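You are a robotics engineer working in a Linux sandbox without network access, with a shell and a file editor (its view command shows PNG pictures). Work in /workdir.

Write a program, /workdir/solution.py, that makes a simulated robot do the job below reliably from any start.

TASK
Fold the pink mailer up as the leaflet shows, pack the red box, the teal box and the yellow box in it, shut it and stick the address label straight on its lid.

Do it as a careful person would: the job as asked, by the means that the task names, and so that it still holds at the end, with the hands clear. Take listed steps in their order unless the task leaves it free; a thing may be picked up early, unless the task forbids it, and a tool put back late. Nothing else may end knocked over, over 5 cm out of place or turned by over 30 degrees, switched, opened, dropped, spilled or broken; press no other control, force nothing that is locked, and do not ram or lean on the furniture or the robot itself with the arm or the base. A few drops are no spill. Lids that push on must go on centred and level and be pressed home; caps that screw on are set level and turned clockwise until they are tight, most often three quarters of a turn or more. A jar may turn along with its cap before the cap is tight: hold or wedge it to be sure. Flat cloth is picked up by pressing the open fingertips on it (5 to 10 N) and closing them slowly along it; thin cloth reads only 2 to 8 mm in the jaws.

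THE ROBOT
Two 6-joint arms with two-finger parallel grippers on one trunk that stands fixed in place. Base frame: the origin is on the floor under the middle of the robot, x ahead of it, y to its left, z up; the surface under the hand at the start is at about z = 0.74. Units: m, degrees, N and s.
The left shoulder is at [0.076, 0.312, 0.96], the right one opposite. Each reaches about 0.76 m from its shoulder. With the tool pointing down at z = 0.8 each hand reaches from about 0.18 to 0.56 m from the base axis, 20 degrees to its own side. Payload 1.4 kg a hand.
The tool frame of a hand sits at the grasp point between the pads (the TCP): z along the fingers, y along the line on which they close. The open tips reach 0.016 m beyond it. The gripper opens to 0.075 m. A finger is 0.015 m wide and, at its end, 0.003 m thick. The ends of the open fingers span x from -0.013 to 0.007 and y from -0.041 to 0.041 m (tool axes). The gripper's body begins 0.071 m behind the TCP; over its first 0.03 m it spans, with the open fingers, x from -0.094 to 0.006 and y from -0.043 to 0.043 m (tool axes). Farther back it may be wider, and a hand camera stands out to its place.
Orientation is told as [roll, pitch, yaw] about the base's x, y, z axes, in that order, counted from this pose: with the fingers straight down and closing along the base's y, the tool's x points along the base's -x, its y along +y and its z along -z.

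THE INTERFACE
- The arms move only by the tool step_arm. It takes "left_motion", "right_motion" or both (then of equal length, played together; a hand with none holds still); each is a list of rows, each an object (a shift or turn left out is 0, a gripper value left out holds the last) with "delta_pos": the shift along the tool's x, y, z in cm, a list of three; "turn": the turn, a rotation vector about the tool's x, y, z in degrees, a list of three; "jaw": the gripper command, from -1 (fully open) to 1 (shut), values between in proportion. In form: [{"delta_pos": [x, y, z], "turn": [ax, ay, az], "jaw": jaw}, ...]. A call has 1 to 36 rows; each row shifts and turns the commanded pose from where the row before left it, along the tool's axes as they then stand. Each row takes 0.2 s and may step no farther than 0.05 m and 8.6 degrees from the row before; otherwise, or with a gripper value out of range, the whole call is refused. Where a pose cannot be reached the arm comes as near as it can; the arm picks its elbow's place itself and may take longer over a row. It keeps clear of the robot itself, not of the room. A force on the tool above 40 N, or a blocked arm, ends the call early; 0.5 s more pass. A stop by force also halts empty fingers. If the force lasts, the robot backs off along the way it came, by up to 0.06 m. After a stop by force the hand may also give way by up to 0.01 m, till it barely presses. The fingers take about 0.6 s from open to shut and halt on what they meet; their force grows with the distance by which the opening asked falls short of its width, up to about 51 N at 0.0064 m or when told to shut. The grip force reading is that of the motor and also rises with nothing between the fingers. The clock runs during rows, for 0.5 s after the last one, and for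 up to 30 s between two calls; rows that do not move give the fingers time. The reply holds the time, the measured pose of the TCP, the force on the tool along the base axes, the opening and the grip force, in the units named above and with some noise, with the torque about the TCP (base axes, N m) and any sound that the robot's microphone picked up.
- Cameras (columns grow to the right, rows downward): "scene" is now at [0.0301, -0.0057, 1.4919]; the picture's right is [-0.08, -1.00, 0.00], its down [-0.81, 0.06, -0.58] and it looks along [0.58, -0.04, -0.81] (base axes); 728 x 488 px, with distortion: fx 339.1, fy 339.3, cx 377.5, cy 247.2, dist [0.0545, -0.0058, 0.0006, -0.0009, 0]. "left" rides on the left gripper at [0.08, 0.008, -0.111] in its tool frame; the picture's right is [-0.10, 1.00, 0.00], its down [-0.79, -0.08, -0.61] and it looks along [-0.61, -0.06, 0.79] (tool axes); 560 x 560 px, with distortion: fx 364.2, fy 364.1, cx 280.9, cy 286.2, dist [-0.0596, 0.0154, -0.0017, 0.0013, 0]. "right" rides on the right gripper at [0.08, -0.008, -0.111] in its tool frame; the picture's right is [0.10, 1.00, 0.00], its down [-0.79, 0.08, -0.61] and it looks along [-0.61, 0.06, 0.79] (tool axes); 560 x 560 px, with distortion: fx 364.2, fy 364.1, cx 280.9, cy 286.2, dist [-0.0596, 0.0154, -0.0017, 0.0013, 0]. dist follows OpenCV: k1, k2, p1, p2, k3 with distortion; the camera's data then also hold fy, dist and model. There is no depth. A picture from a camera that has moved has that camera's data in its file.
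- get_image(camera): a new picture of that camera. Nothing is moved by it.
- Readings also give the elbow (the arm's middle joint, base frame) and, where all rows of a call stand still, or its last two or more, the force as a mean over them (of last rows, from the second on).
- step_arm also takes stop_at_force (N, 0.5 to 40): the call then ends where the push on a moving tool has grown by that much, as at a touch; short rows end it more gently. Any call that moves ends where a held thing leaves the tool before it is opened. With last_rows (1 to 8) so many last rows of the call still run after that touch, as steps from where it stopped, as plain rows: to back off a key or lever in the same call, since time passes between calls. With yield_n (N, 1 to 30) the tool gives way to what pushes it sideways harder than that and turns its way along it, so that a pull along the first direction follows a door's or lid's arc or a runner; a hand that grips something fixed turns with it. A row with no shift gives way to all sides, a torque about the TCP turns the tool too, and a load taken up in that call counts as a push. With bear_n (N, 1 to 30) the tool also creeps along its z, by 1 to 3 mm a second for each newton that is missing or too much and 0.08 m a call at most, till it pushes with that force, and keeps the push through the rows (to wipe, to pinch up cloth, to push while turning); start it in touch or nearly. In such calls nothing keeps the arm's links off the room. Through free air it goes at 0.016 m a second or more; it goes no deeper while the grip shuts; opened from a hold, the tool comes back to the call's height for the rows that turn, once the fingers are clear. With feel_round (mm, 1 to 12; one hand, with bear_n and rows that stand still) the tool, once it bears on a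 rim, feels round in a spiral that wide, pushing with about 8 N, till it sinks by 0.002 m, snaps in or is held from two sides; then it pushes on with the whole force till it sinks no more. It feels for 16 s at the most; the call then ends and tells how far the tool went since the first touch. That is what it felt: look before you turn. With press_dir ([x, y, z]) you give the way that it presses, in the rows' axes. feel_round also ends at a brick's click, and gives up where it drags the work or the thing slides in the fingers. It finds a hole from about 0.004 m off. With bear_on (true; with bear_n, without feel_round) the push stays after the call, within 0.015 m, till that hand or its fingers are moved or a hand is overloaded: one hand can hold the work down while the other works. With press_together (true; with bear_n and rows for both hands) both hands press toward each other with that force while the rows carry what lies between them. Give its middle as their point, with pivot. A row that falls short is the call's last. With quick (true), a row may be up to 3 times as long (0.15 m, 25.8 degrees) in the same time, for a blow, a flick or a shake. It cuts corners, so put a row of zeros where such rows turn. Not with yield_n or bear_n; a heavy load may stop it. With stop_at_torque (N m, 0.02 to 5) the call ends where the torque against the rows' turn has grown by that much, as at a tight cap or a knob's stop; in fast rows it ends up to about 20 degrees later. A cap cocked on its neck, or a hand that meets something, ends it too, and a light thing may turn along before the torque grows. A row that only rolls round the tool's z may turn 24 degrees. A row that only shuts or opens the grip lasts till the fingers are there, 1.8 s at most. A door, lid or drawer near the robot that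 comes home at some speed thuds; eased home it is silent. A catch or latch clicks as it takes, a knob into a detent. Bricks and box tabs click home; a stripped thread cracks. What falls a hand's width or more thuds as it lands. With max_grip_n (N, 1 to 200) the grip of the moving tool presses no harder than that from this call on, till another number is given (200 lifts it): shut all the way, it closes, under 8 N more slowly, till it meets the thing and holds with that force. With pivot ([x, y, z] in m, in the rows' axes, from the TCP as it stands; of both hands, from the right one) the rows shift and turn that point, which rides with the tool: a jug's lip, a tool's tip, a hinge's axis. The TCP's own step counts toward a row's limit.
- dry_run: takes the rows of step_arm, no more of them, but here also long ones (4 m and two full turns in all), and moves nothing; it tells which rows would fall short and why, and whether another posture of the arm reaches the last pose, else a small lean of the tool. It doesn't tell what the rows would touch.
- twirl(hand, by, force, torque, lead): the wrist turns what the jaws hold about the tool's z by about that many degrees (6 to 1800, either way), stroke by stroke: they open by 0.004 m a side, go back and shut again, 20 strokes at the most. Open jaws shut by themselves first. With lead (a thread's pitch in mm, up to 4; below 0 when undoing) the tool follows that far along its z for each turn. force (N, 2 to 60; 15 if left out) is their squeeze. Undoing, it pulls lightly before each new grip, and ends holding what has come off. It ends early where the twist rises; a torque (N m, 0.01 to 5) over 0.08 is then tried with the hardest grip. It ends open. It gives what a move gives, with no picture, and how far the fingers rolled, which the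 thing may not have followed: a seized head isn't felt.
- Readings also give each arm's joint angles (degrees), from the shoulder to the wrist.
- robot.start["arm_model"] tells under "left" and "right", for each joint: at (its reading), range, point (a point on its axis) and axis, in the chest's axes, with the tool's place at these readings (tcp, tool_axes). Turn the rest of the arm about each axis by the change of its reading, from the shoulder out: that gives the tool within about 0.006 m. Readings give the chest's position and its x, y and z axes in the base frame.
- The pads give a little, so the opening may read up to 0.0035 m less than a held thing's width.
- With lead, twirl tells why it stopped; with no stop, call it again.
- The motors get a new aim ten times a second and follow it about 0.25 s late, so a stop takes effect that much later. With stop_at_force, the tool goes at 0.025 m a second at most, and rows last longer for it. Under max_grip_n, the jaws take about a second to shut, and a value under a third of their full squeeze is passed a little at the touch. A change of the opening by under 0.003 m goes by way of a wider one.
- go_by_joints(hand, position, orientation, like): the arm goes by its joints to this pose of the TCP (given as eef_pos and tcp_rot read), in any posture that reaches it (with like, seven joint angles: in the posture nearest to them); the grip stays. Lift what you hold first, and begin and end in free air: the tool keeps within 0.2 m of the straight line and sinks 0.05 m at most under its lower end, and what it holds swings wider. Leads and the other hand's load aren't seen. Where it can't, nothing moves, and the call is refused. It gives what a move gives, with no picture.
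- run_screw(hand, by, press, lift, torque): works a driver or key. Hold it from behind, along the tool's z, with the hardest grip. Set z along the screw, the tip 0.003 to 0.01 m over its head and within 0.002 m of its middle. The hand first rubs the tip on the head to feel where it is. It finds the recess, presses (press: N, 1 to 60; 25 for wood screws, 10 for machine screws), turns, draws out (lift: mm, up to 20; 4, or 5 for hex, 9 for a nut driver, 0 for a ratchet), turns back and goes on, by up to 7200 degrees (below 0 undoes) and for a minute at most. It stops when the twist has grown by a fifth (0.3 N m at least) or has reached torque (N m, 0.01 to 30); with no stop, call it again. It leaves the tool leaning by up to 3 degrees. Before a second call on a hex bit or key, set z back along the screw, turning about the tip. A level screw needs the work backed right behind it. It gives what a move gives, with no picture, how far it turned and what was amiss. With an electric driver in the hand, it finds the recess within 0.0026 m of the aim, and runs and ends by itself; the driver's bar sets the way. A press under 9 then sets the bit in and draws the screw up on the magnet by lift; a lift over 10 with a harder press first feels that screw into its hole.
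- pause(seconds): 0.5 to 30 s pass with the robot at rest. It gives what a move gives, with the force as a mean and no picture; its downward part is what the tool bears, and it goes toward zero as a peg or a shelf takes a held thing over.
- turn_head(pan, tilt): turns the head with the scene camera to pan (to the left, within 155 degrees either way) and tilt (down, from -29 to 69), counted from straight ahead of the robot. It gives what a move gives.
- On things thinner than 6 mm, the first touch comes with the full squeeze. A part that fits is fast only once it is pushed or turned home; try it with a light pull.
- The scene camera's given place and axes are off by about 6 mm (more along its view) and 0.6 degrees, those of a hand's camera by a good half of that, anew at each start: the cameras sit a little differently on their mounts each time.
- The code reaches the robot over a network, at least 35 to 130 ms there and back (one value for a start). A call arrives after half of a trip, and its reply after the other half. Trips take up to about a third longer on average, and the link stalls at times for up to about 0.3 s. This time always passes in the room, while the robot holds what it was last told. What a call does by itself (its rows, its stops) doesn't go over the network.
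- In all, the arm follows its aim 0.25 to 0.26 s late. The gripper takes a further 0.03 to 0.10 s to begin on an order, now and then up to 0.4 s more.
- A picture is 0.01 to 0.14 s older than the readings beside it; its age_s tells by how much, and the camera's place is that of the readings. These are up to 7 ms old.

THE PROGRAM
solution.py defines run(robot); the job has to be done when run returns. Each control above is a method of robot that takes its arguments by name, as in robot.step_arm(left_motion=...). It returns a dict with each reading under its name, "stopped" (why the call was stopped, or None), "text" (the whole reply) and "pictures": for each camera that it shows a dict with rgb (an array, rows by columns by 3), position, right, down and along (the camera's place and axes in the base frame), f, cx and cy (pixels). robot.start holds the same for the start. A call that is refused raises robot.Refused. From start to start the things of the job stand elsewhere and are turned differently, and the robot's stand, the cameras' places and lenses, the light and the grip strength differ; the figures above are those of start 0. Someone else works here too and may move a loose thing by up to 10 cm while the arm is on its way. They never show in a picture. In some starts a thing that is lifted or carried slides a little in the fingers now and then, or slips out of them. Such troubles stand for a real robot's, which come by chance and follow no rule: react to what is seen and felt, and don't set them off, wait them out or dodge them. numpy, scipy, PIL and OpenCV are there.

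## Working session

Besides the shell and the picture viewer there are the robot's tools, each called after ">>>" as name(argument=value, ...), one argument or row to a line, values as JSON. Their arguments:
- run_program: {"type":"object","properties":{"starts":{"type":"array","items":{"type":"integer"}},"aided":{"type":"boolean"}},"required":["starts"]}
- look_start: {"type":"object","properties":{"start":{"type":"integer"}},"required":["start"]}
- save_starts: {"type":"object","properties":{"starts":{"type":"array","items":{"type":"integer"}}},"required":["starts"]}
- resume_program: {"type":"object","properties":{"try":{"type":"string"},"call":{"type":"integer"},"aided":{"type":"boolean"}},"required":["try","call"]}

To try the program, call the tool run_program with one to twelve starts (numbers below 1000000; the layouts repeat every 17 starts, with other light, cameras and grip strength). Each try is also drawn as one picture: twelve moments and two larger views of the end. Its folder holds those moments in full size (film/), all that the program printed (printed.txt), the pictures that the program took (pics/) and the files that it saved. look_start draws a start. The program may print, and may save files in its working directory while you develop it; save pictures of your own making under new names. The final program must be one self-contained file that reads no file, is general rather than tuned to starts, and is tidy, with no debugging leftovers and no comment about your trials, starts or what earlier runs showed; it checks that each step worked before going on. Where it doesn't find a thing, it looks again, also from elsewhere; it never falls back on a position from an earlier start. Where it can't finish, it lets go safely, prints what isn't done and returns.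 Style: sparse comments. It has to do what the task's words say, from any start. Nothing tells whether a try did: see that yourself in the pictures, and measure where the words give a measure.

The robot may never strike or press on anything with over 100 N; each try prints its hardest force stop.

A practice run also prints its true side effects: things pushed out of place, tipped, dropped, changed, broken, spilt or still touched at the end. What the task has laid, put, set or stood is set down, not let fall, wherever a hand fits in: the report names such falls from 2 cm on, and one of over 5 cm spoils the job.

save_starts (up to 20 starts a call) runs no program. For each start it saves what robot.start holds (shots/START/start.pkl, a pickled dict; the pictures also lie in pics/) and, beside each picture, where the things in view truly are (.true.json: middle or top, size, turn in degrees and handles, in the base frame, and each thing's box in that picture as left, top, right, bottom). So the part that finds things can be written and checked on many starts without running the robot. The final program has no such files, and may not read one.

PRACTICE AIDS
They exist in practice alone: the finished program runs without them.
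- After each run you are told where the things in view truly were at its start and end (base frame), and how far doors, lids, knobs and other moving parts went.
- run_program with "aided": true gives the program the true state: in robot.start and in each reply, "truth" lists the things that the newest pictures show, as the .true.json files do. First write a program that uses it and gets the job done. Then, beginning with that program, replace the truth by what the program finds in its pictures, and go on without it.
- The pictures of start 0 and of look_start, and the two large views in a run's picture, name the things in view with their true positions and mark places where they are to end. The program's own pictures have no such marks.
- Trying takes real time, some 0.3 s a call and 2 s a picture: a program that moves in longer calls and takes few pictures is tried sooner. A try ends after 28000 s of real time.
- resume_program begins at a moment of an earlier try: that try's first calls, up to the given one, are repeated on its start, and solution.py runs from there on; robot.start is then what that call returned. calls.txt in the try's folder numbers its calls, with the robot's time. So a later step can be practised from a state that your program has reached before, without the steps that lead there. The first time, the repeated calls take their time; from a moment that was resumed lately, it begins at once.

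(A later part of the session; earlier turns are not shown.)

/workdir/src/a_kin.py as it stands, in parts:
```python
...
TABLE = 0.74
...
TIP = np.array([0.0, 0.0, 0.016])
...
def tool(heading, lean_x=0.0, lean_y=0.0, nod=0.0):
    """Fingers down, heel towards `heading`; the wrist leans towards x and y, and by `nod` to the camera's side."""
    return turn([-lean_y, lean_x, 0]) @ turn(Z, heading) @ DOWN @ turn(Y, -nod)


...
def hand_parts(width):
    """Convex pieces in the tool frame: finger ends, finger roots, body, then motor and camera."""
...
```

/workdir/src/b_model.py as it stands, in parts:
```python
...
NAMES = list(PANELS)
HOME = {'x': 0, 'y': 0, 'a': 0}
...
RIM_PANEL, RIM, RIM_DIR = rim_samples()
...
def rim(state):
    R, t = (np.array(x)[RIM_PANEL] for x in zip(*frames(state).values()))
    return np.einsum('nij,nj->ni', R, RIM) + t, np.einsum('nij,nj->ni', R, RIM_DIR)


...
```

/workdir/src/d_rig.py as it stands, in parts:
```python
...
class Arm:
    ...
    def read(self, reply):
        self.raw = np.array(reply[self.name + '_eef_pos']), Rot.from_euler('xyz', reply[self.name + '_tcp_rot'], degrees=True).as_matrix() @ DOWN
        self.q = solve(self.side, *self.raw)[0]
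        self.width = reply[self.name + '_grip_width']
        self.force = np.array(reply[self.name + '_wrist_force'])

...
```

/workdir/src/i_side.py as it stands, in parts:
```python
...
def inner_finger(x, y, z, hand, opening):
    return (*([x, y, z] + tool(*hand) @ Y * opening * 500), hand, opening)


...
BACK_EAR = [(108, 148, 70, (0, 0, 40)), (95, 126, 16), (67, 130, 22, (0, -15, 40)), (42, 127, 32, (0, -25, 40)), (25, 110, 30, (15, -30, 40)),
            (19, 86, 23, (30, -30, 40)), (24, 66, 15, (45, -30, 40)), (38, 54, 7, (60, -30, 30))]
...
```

```bash
cd /workdir; sed -n 118,218p runs/089_start13/log.txt | grep -v look | cut -c1-200
```

```text
ear      l c [-35 57 34] d [-2 2 1] w 0 F [-2 1 1] | M352,-154,-10 BW82 LBE87 LFE156
back     l c [-28 125 100] d [2 1 2] w 0 F [2 -1 0] | M352,-154,-10 LBE87 LFE79
== fold the left ears in: call 193 t 320.7 view 48 M352,-154,-10 FW73 RBE-30 
-- fold the right ears in 
goal [470 -160 -30] -3.77 11.98 12
carry right 1 (-58, -45, 32, (90, 0, 0)) 25
clamp    r c [-58 -45 32] d [2 2 2] w 1.4 F [-2 0 0] | M353,-150,-10/1 BW83 LFE78 LID-15 RBE-28
led      r c [39 -17 34] d [0 0 4] w 1.4 F [0 1 0] | M460,-164,-30/2 BW83 FW87 LFE78 LID-15 RBE-25
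   ways 1 3 12.11
clamp    l c [-58 22 41] d [-1 2 1] w 1.4 F [-2 -1 0] | M458,-163,-31/1 BW82 LBE86 LFE78 LID-15
ear      r c [38 -54 7] d [4 1 -3] w 0 F [-1 -1 0] | M459,-161,-31/1 BW82 LBE86 LFE78 RBE163
back     r c [15 -150 85] d [2 -1 -1] w 0 F [0 0 -1] | M459,-161,-31/1 LBE86 LFE78 RBE83
ear      r c [-35 -57 34] d [3 1 -1] w 0 F [0 -1 1] | M459,-161,-31/1 BW76 LBE86 LFE78 RBE83 RFE152
back     r c [-28 -125 100] d [4 -1 -1] w 0 F [0 0 0] | M459,-161,-31/1 BW76 LBE86 LFE78 RBE83 RFE77
== fold the right ears in: call 217 t 369.2 view 53 M459,-161,-31 RBE83 RFE77 
-- roll the right wall 
goal [470 -160 0] 2.16 13.23 12
carry right 1 (-58, -45, 32, (90, 0, 0)) 25
clamp    r c [-58 -45 32] d [2 1 1] w 1.2 F [0 0 0] | M462,-157,-30/1 BW76 LBE86 LFE78 LID-16 RBE83 RFE77
led      r c [-23 -76 34] d [-3 -1 -1] w 1.2 F [-2 -2 0] | M455,-165,0 BW77 LBE86 LFE78 LID-16 RBE83 RFE77
   ways 1 0 13.23
clamp    l c [-58 55 32] d [2 0 1] w 1.2 F [-2 2 0] | M454,-168,0/1 BW76 LBE86 LFE78 LID-16 RFE76
clamp    r c [34 -90 38] d [2 -4 0] w 1.4 F [-2 0 6] | M456,-168,-2/2 BW74 LBE86 LFE78 RBE83 RFE76 ROW2
upright  r c [27 -89 32] d [1 -5 2] w 1.4 F [-2 1 5] | M456,-168,-2/2 BW86 LBE86 LFE78 RBE83 RFE76 ROW2
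off      r c [-18 -100 85] d [-1 2 0] w 40.3 F [1 0 0] | M456,-168,-2/2 LBE86 LFE78 RBE83 RFE76 ROW2
rolled   l c [-58 68 42] d [3 2 2] w 1.2 F [1 -1 1] | M460,-163,-2/17 BW85 LBE86 LFE78 LOW14 LWT2 RFE76
side     r c [-15 -83 40] d [4 4 2] w 55.2 F [0 0 2] | M462,-166,-1/2 LBE86 LFE78 LOW3 RIW33 RWT86
side     r c [-16 -81 28] d [3 5 1] w 35.8 F [1 0 2] | M462,-166,-1/2 BW84 LBE86 LFE78 LOW3 RIW58
side     r c [-16 -84 8] d [2 4 1] w 25.9 F [1 0 1] | M461,-167,-1/2 LBE86 LFE78 LOW3 RIW78
sq       r c [-16 -88 9] d [2 5 0] w 13 F [1 2 1] | M461,-168,-1/2 LBE86 LFE78 LOW3 RIW98 RWT77
sq       r c [-16 -88 9] d [2 2 0] w 7.9 F [0 1 0] | M461,-167,-1/2 LBE86 LFE78 LOW3 RIW104 RWT76
sq       r c [-16 -88 9] d [2 2 0] w 5.5 F [2 1 0] | M461,-168,-1/2 LBE86 LFE78 LOW3 RIW105 RWT75
sq       r c [-16 -88 9] d [2 2 0] w 7.2 F [1 0 -1] | M461,-168,-1/2 LBE86 LFE78 LOW3 RIW103 RWT77
off      r c [-16 -88 85] d [1 1 0] w 25.2 F [0 0 -1] | M461,-168,-1/2 LBE86 LFE78 LOW3 RIW102 RWT77
== roll the right wall: call 256 t 428.3 view 58 M462,-168,-2 RIW102 RWT77 
-- lock the right wall 
   ways 5 0 41.86
   >> ['heard: click, click']
top      r c [0 -87 63] d [-5 -1 -2] w 0 F [0 1 14] | M462,-168,-2 BW84 FW86 LID-16
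   clicks 2
== lock the right wall: call 263 t 439.2 view 60 M462,-168,-2 FW86 
-- roll the left wall 
goal [440 -140 -30] -11.63 12.14 12
carry right 1 (-58, -45, 32, (90, 0, 0)) 25
clamp    r c [-58 -45 32] d [2 0 2] w 1.2 F [-1 -1 1] | M462,-166,-1/1 BW84 LBE86 LFE78 LID-16
led      r c [-105 6 34] d [3 1 0] w 1.2 F [2 1 0] | M432,-148,-30/1 BW84 LBE86 LFE78 LID-16
   ways 0 5 9.18
clamp    r c [-58 -55 32] d [2 2 0] w 1.4 F [-1 -1 1] | M433,-148,-30 BW84 LFE78 LID-16
!! room left 0 None
rolled   r c [-58 -68 42] d [2 0 0] w 1.4 F [2 1 -1] | M429,-153,-31/19 BW84 LFE78 LOW2
side     l c [-15 83 40] d [2 -5 18] w 55 F [1 -1 4] | M434,-150,-32/1 LBE108 LIW12 LOW75
side     l c [-16 81 28] d [3 -11 29] w 36.2 F [0 0 8] | M434,-150,-32/1 LBE131 LIW17 LWT84
side     l c [-16 84 8] d [7 -12 48] w 28.6 F [-7 3 12] | M435,-152,-32/1 LBE132 LFE114 LIW57 LWT51
sq       l c [-16 88 9] d [9 -13 49] w 21.1 F [-1 2 8] | M436,-153,-33 LBE118 LFE119 LIW121 LWT-10
sq       l c [-16 88 9] d [9 -12 49] w 19.7 F [-3 1 9] | M436,-153,-33 LBE116 LFE117 LIW123 LWT-10
sq       l c [-16 88 9] d [9 -12 49] w 18.7 F [-2 2 8] | M436,-153,-33 LBE115 LFE115 LIW124 LWT-10
sq       l c [-16 88 9] d [9 -12 49] w 18 F [-4 2 9] | M436,-153,-33 LBE113 LFE114 LIW125 LWT-10
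off      l c [-16 88 85] d [-1 -2 17] w 24.7 F [-3 0 -1] | M434,-149,-32 LFE86 LIW72 LOW50 LWT16
== roll the left wall: call 298 t 489.2 view 66 M434,-149,-32  
-- roll the left wall 1
goal [425 -140 -30] -3.85 11.71 12
carry right 1 (-58, -45, 32, (90, 0, -10)) 25
clamp    r c [-58 -45 32] d [1 -1 1] w 1.2 F [-1 -1 -1] | M434,-146,-31 BW89 LFE86 LID-15
led      r c [-73 -58 34] d [0 -2 0] w 1.2 F [1 1 -1] | M413,-150,-30/1 BW89 LFE86 LID-15
   ways 0 5 11.74
clamp    r c [-58 -55 32] d [0 -1 0] w 1.2 F [0 0 0] | M411,-148,-29 BW89 LFE86 LID-15
rolled   r c [-58 -68 42] d [-1 0 -1] w 1.2 F [1 2 0] | M406,-154,-30/20 BW89 LFE87 LWT16
side     l c [-15 83 40] d [5 14 14] w 55.4 F [-3 4 5] | M410,-153,-30/1 LBE85 LFE86 LIW83 LOW40 LWT39
side     l c [-16 81 28] d [7 19 19] w 36 F [-5 4 6] | M410,-153,-30/1 LBE87 LFE84 LIW83 LOW29 LWT42
side     l c [-16 84 8] d [8 15 37] w 27.6 F [-6 4 10] | M410,-153,-31/1 LBE87 LFE83 LIW68 LOW26 LWT58
sq       l c [-16 88 9] d [9 10 37] w 18.5 F [-1 0 11] | M410,-153,-30/1 LBE87 LFE81 LIW-23 LOW22 LWT145
sq       l c [-16 88 9] d [9 11 37] w 18.2 F [0 2 11] | M410,-153,-30/1 LBE87 LFE81 LIW-23 LOW22 LWT145
sq       l c [-16 88 9] d [9 11 38] w 18 F [1 2 10] | M410,-153,-30/1 LBE87 LFE80 LIW-23 LOW22 LWT145
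sq       l c [-16 88 9] d [9 11 38] w 17.8 F [0 2 8] | M410,-154,-30/1 LBE87 LFE80 LIW-23 LOW22 LWT145
off      l c [-16 88 85] d [2 4 7] w 24.7 F [0 0 0] | M410,-153,-30/1 LBE87 LFE84 LIW13 LWT84
== roll the left wall: call 332 t 538.6 view 71 M404,-149,-30  
-- roll the left wall 2
```

```bash
cd /workdir; cat plan.py | head -40; cat runs/090*/exp.txt | grep '^T 13' | cut -c1-200; cat runs/090*/exp.txt | grep '^S' | cut -c1-220 | head -5
```

```text
exec(open('/workdir/fake.py').read())
LEAF=[(.82,.28),(.72,.19),(.76,.23),(.74,.205),(.71,.19),(.79,.228),(.685,.19),(.68,.19),(.79,.28),(.67,.19),(.76,.225),(.755,.225),(.64,.19),(.69,.2),(.72,.2),(.74,.215),(.675,.19)]
LAY="0: .481,-.059,-25|.509,.276,90|.445,-.393,-78; 1: .379,-.101,-36|.404,.207,90|.387,-.503,-103; 2: .495,.086,-100|.458,.32,80|.432,-.351,-75; 3: .494,-.256,114|.433,.105,110|.422,-.557,-69; 4: .356,-.003,14|.463,.267,87|.398,-.38,-82; 5: .427,-.176,-20|.439,.16,90|.467,-.48,-98; 6: .328,-.182,-9|.57,.146,90|.383,-.497,-77; 7: .344,-.25,-21|.444,.123,90|.365,-.507,-122; 8: .443,-.156,28|.492,.183,100|.518,-.495,-97; 9: .345,-.153,-16|.318,.267,160|.392,-.471,-122; 10: .449,.056,38|.425,.351,72|.462,-.295,-72; 11: .423,.003,-33|.447,.285,95|.436,-.399,-88; 12: .298,-.154,15|.358,.154,78|.309,-.462,-119; 13: .332,-.24,37|.385,.148,100|.384,-.503,-126; 14: .376,-.178,2|.347,.261,13|.404,-.51,-96; 15: .394,-.113,-2|.595,.209,76|.43,-.518,-83; 16: .419,-.205,102|.487,.187,90|.387,-.444,-104"
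LAY=[[np.array(eval(p)) for p in l.split(':')[1].split('|')] for l in LAY.split(';')]
def layout(s):
    p,R=np.array([.23,.33,.976]),tool(0); rig=Rig(Fake([dict(name='left',sent=(p,R),width=0),dict(name='right',sent=(p*[1,-1,1],R),width=0)],False))
    m,b,f=LAY[s]; rig.mailer.update(zip('xya',m))
    def box(c,a,h): q=(GRID[...,:2]-c)@turn(Z,a)[:2,:2]; return (abs(q)<h).all(-1)
    fc=f[:2]+unit(f[2]+90)[:2]*0.035; fm=np.any([box(fc+(fc-[.03,0])*k,f[2],[.06,.06]) for k in (0,.05,.11)],0)
    rig.table=Table(LEAF[s][1],[(.04,box(b[:2],b[2],[.065,.135])),(.08,fm|np.roll(fm,-6,0)),(.3,GRID[...,0]>LEAF[s][0])]); return rig
def tryjobs(rig,*jobs):
    here=place_of(rig.mailer); sc=margins(jobs[0],here[None]).max()
    if sc>7: return f'{sc:.0f}'
    g=best_place(rig,jobs); sp=slide(rig,g)[1]; rig.mailer.update(zip('xya',g)); return f'({sc:.0f})>{g[0]*1000:.0f},{g[1]*1000:.0f},{g[2]:.0f} m{margins(jobs[0],g[None]).max():.0f} s{sp:.0f}'
def why(way,place):
    tips,Q=spread(way.tips,np.array([place],float)); R=Q[0]@way.axes; q,st=solve(way.arm.side,tips[0]-R@TIP,R)
    m=np.minimum(q-LOW,HIGH-q)
    print(way.arm.name,way.frame.flip,way.frame.at[:2],' '.join(f"{'s' if s+5<x.min() else x.argmin()}:{min(s+5,x.min()):.0f}" for x,s in zip(m,st)), 'tot',way.margin(np.array([place],float)).round())
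def amap(rig,job,amin=-180):
    P=corners(np.arange(0.29,0.5,0.015),np.arange(-0.32,0.13,0.02),np.arange(-180,180,10)); ok=standing(rig,P)>8; P=P[ok]; sc=margins(job,P).max((1,2))
    print(' | '.join(f"{a}: {sc[k].max():.0f}@{P[k][sc[k].argmax()][0]*1000:.0f},{P[k][sc[k].argmax()][1]*1000:.0f} n{(sc[k]>9).sum()}" for a in range(-180,180,10) for k in [P[:,2]==a] if k.any() and sc[k].max()>0))
def terms(way,place):
    P=np.array([place],float); tips,axes=way.poses(P); tips,axes=tips[0],axes[0]; arm=way.arm; rig=way.frame.rig
    q,st=solve(arm.side,tips-axes@TIP,axes); m=np.minimum(q-LOW,HIGH-q); k=np.unravel_index(m.argmin(),m.shape)
    C=balls(arm.side,tips,axes); cl=rig.table.clearance(C)-RADII; kc=np.unravel_index(cl.argmin(),cl.shape); tr=off_trunk(C)
    return f"{arm.name[0]}{way.frame.flip:+d} {way.points[0][3] if isinstance(way.points[0][3],tuple) else ''} j{k[1]}@{k[0]}:{m.min():.0f} st@{st.argmin()}:{st.min()+5:.0f} cl{kc[1]}@{kc[0]}:{cl.min()*700:.0f} tr@{tr.argmin()}:{(tr.min()-.012)*700:.0f}"
def pair(a,b,place):
    P=np.array([place],float); left=unit(90-P[:,2]); apart=a.wrists[:,None]-b.wrists
    crossed=((left@apart.reshape(-1,3).T*a.arm.side).min(1)+0.05)*500
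    A,B=(balls(w.arm.side,*w.poses(P))[0][w.alone:] for w in (a,b)); g=between(A[:,None],B[None],-3)
    return f"cross {crossed[0]:.0f} gap{np.unravel_index(g.argmin(),g.shape)[0]},{np.unravel_index(g.argmin(),g.shape)[1]}:{(g.min()-.015)*500:.0f}"
def explain(rig,job,place=None,n=1):
    P=PLACES[standing(rig,PLACES)>8] if place is None else np.array([place],float); S=margins(job,P)
    for f in np.argsort(-S,None)[:n]:
        k,i,j=np.unravel_index(f,S.shape); print('  ',(P[k]*[1000,1000,1]).round(),S[k,i,j].round(),'|',terms(job[0][i],P[k]),*(['|',terms(job[1][j],P[k]),'|',pair(job[0][i],job[1][j],P[k])] if len(job)>1 else []))
T 13 P=27 lean=2.5 nod=0 gap=5 sq=24 grip=13 P2=25 spin=42 rest=0.0 moved=2.8 outer=-5.3 z=-3.3 w 55.8 55.8 a 0.6 40.9
T 13 P=27 lean=2.5 nod=0 gap=5 sq=24 grip=13 P2=25 spin=42 rest=0.1 moved=2.8 outer=-4.7 z=-3.5 w 53.6 48.5 a 0.5 0.2
T 13 P=27 lean=2.5 nod=0 gap=5 sq=24 grip=13 P2=25 spin=42 rest=1.0 moved=1.4 outer=-4.7 z=-2.2 w 61.2 58.8 a 0.9 42.4
T 13 P=27 lean=2.5 nod=0 gap=5 sq=24 grip=13 P2=25 spin=42 rest=0.3 moved=2.0 outer=-2.0 z=-5.3 w 69.5 53.6 a 0.2 6.8
T 13 P=27 lean=2.5 nod=0 gap=5 sq=24 grip=13 P2=25 spin=42 rest=0.0 moved=3.2 outer=-5.3 z=-3.0 w 54.0 48.4 a 0.3 0.1
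T 13 P=27 lean=2.5 nod=0 gap=5 sq=24 grip=13 P2=25 spin=42 rest=0.1 moved=2.2 outer=-4.7 z=-2.0 w 66.2 50.0 a 0.1 0.2
T 13 P=27 lean=2.5 nod=0 gap=5 sq=24 grip=13 P2=25 spin=42 rest=0.1 moved=1.9 outer=-4.4 z=-2.4 w 56.5 49.0 a 0.3 2.3
S 2 {'P': np.int64(29), 'lean': np.float64(0.5), 'nod': np.int64(10), 'gap': np.int64(3), 'sq': np.int64(16), 'grip': np.int64(22), 'P2': np.int64(27), 'spin': np.int64(42)} stopped in row 1 (right hand): the force on th
S 11 {'P': np.int64(19), 'lean': np.float64(3.5), 'nod': np.int64(-10), 'gap': np.int64(7), 'sq': np.int64(30), 'grip': np.int64(6), 'P2': np.int64(16), 'spin': np.int64(15)} stopped in row 1 (right hand): the force on t
S 13 {'P': 27, 'lean': 2.5, 'nod': 0, 'gap': 5, 'sq': 24, 'grip': 13, 'P2': 25, 'spin': 42} stopped in row 6 (right hand): the force on the tool passed its limit at 40 N (the readings are from after the stop); the comman
S 9 {'P': np.int64(29), 'lean': np.float64(0.5), 'nod': np.int64(0), 'gap': np.int64(7), 'sq': np.int64(16), 'grip': np.int64(13), 'P2': np.int64(16), 'spin': np.int64(15)} stopped in row 1 (right hand): the force on the
S 3 {'P': np.int64(29), 'lean': np.float64(0.5), 'nod': np.int64(0), 'gap': np.int64(7), 'sq': np.int64(16), 'grip': np.int64(22), 'P2': np.int64(16), 'spin': np.int64(15)} stopped in row 1 (left hand): the force on the 
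```

```bash
cd /workdir; cat > gap.py <<'E'
import glob
exec(''.join(open(f).read() for f in sorted(glob.glob('/workdir/src/*.py'))))
np.set_printoptions(precision=1, suppress=True, linewidth=250)
def dense(state,names):
    k=np.linspace(0,1,14)[:,None,None]; P=rim(state)[0]
    return np.vstack([(P[RIM_PANEL==i]*k+P[RIM_PANEL==i].mean(0)*(1-k)).reshape(-1,3) for i in map(NAMES.index,names)])
def gap(p,hand,w,state,names):
    R=tool(*hand) if isinstance(hand,tuple) else hand
    P=(dense({**dict.fromkeys(NAMES[1:],0),**HOME,**state},names)-(np.array(p)/1000+TABLE*Z))@R+TIP
    return 1000*min((P@f[:,:3].T+f[:,3]).max(1).min() for f in [ConvexHull(Q).equations for Q in hand_parts(w)])
def along(points,state,names):
    hand=None;w=0;out=[]
    for p in points:
        p=(*p,None,None); hand=p[3] if p[3] is not None else hand; w=p[4] if p[4] is not None else w
        out.append(gap(p[:3],hand,w,state,names))
    return np.array(out)
E
cat > g1.py <<'E'
exec(open('gap.py').read())
NEW=[(108,148,70,(0,0,44)),(95,122,14),(67,125,18,(0,-12,44)),(46,122,22,(0,-22,44)),(31,109,22,(15,-28,42)),(25,88,18,(30,-30,40)),(29,69,12,(45,-30,40)),(39,57,7,(60,-30,30)),(49,55,7,(65,-30,28))]
for pts in (BACK_EAR,NEW):
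  for bw in (72,80,88):
    print(bw,along(pts,dict(back=bw,lid=-3,front=90),['back','lid','Lwing','flap']))
  print('front',along(pts,dict(back=80,lid=-3,front=90),['front','Lfront ear']))
  for p in pts[1:]:
    hand=p[3] if len(p)>3 else pts[0][3]
    print([ (e) for e in range(-30,181,3) if gap(p[:3],hand,0,{'back':80,'Lback ear':e},['Lback ear'])<0.8][-1:],end=' ')
  print()
P=[(245,20,40,0),(240,-28,40,0),(205,-28,40,0),(202,3,40,0),(190,32,40,0),(157,68,42,0),(125,80,44,.03),(90,84,42,.05),(56,82,40,.048),(50,64,25,.046),(54,47,14,.039),(63,32,6,.029),(72,22,0,.02)]
pts=[inner_finger(-16,y,z,(0,-18,l),o) for y,z,l,o in P]
for bw in (80,88): print(along(pts,dict(back=bw,lid=-3,front=90),['back','lid','Lwing','flap']))
print(along(pts,dict(back=bw,lid=-3,front=90),['front']))
E
python3 g1.py
```

```text
72 [25.7 10.6 15.8 19.9 28.1 29.8 24.6 10.5]
80 [27.8 11.1 14.  20.8 25.6 21.7 19.3 10.1]
88 [36.4 25.1 13.5 16.8 19.1 15.7 13.7  5.2]
front [157.  107.4  67.7  58.4  50.6  26.2   7.5   7.5]
[] [9] [36] [66] [99] [126] [156] 
72 [26.5 11.  16.3 22.4 28.2 27.4 19.8  9.9  3.2]
80 [28.5 12.9 15.4 18.5 22.2 19.8 16.5  9.4  2.3]
88 [37.1 25.6 14.4 16.5 18.7 14.2 11.9  5.5  0.2]
front [157.  104.7  69.   55.5  51.4  31.8  13.    9.   14. ]
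[] [9] [33] [63] [96] [126] [153] [174] 
[103.6 111.3  84.5  72.1  69.8  58.5  47.8  29.7  18.8  18.6  20.3  20.4  20.2]
[100.9 113.6  86.8  71.9  63.   49.   33.4  15.    6.6   4.8   5.9   7.2   7.5]
[113.9 122.9  97.1  91.6  69.7  46.6  40.5  37.7  33.6  29.2  25.2  21.3  18.6]
```

```bash
cd /workdir; cat > tab.py <<'E'
import glob,re,collections
rows=[]
for f in sorted(glob.glob('runs/090*/exp.txt')):
    for l in open(f):
        if l[0]!='T': continue
        d={k:float(v) for k,v in re.findall(r'(\w+)=(-?[\d.]+)',l)}; w=[float(x) for x in l.split(' w ')[1].split(' a ')[0].split()]; a=[float(x) for x in l.split(' a ')[1].split()]
        d.update(w0=w[0],ok=a[1]>d['rest']+4,s=f.split('start')[1].split('/')[0],a1=a[1]); rows.append(d)
g=collections.defaultdict(list)
for d in rows:
    if d['rest']<2.5: g[d['lean'],d['sq'],d['P']].append(d)
for k in sorted(g): print(k,' '.join(f"{d['w0']:.0f}{'+' if d['ok'] else '-'}{'H' if d['P2']>20 else 'l'}{d['outer']+d['gap']:.0f}" for d in sorted(g[k],key=lambda d:d['w0'])))
E
python3 tab.py
```

```text
(0.5, 16.0, 19.0) 51-H-4 63+H-4 64-l-3 65+H2 65-l-0 65-l-0 65-l-2 66+H-1 66+l-1 66-H-0 67+l2 68-l0 68-l1 69-H-2 71-l-0 71-l-0 71-H-0 72-H0 72+H1
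(0.5, 16.0, 29.0) 64+l0 65+H2 65+H3 66+H2 66+l2 66-l3 67+H0 68+l3 68+H1 71+l1 72-H-1 73-H1
(0.5, 30.0, 19.0) 52-l-1 52-H-2 53-H-3 54+H-6 54+H-2 58-l-3
(0.5, 30.0, 29.0) 54-l2 54-l1 59+H1 59+l-2 60-l-4 61+H-1 64+l-1 65+l0
(2.5, 24.0, 27.0) 54-H0 54-H-0 56+H-0 56-H1 61+H0 66-H0 70+H3
(3.5, 16.0, 19.0) 50-H1 50-H3 51-H3 51-l0 52-l-0 54-l4 54-H3 54-H-0 56-H2 62-l1
(3.5, 16.0, 29.0) 51-l3 53-H1 54-l-3 54-H3 54-l-2 55-H3 56-H2 58-l4 59-H0 60+l-1 61+H3 61+H5 62+H0 63+H1
(3.5, 30.0, 19.0) 50-l-2 50-H-4 50-l2 50-l-9 51-l2 51-H-1 51-H-0 51-l-2 51-l-2 51-H-2 51-l-1 51-l-4 52-H-0 52-l2
(3.5, 30.0, 29.0) 50-H-6 50-l2 51-l1 51-l2 51-l-0 51-l3 51-l-3 51-H2 52-l-0 52-l2 52-H-0 52+l-2 52+H-1 53-H1 53-H3 53+H1 53+H-2 54-l1 55-H-0 56-l-0 57-H-1 59-l-0
```

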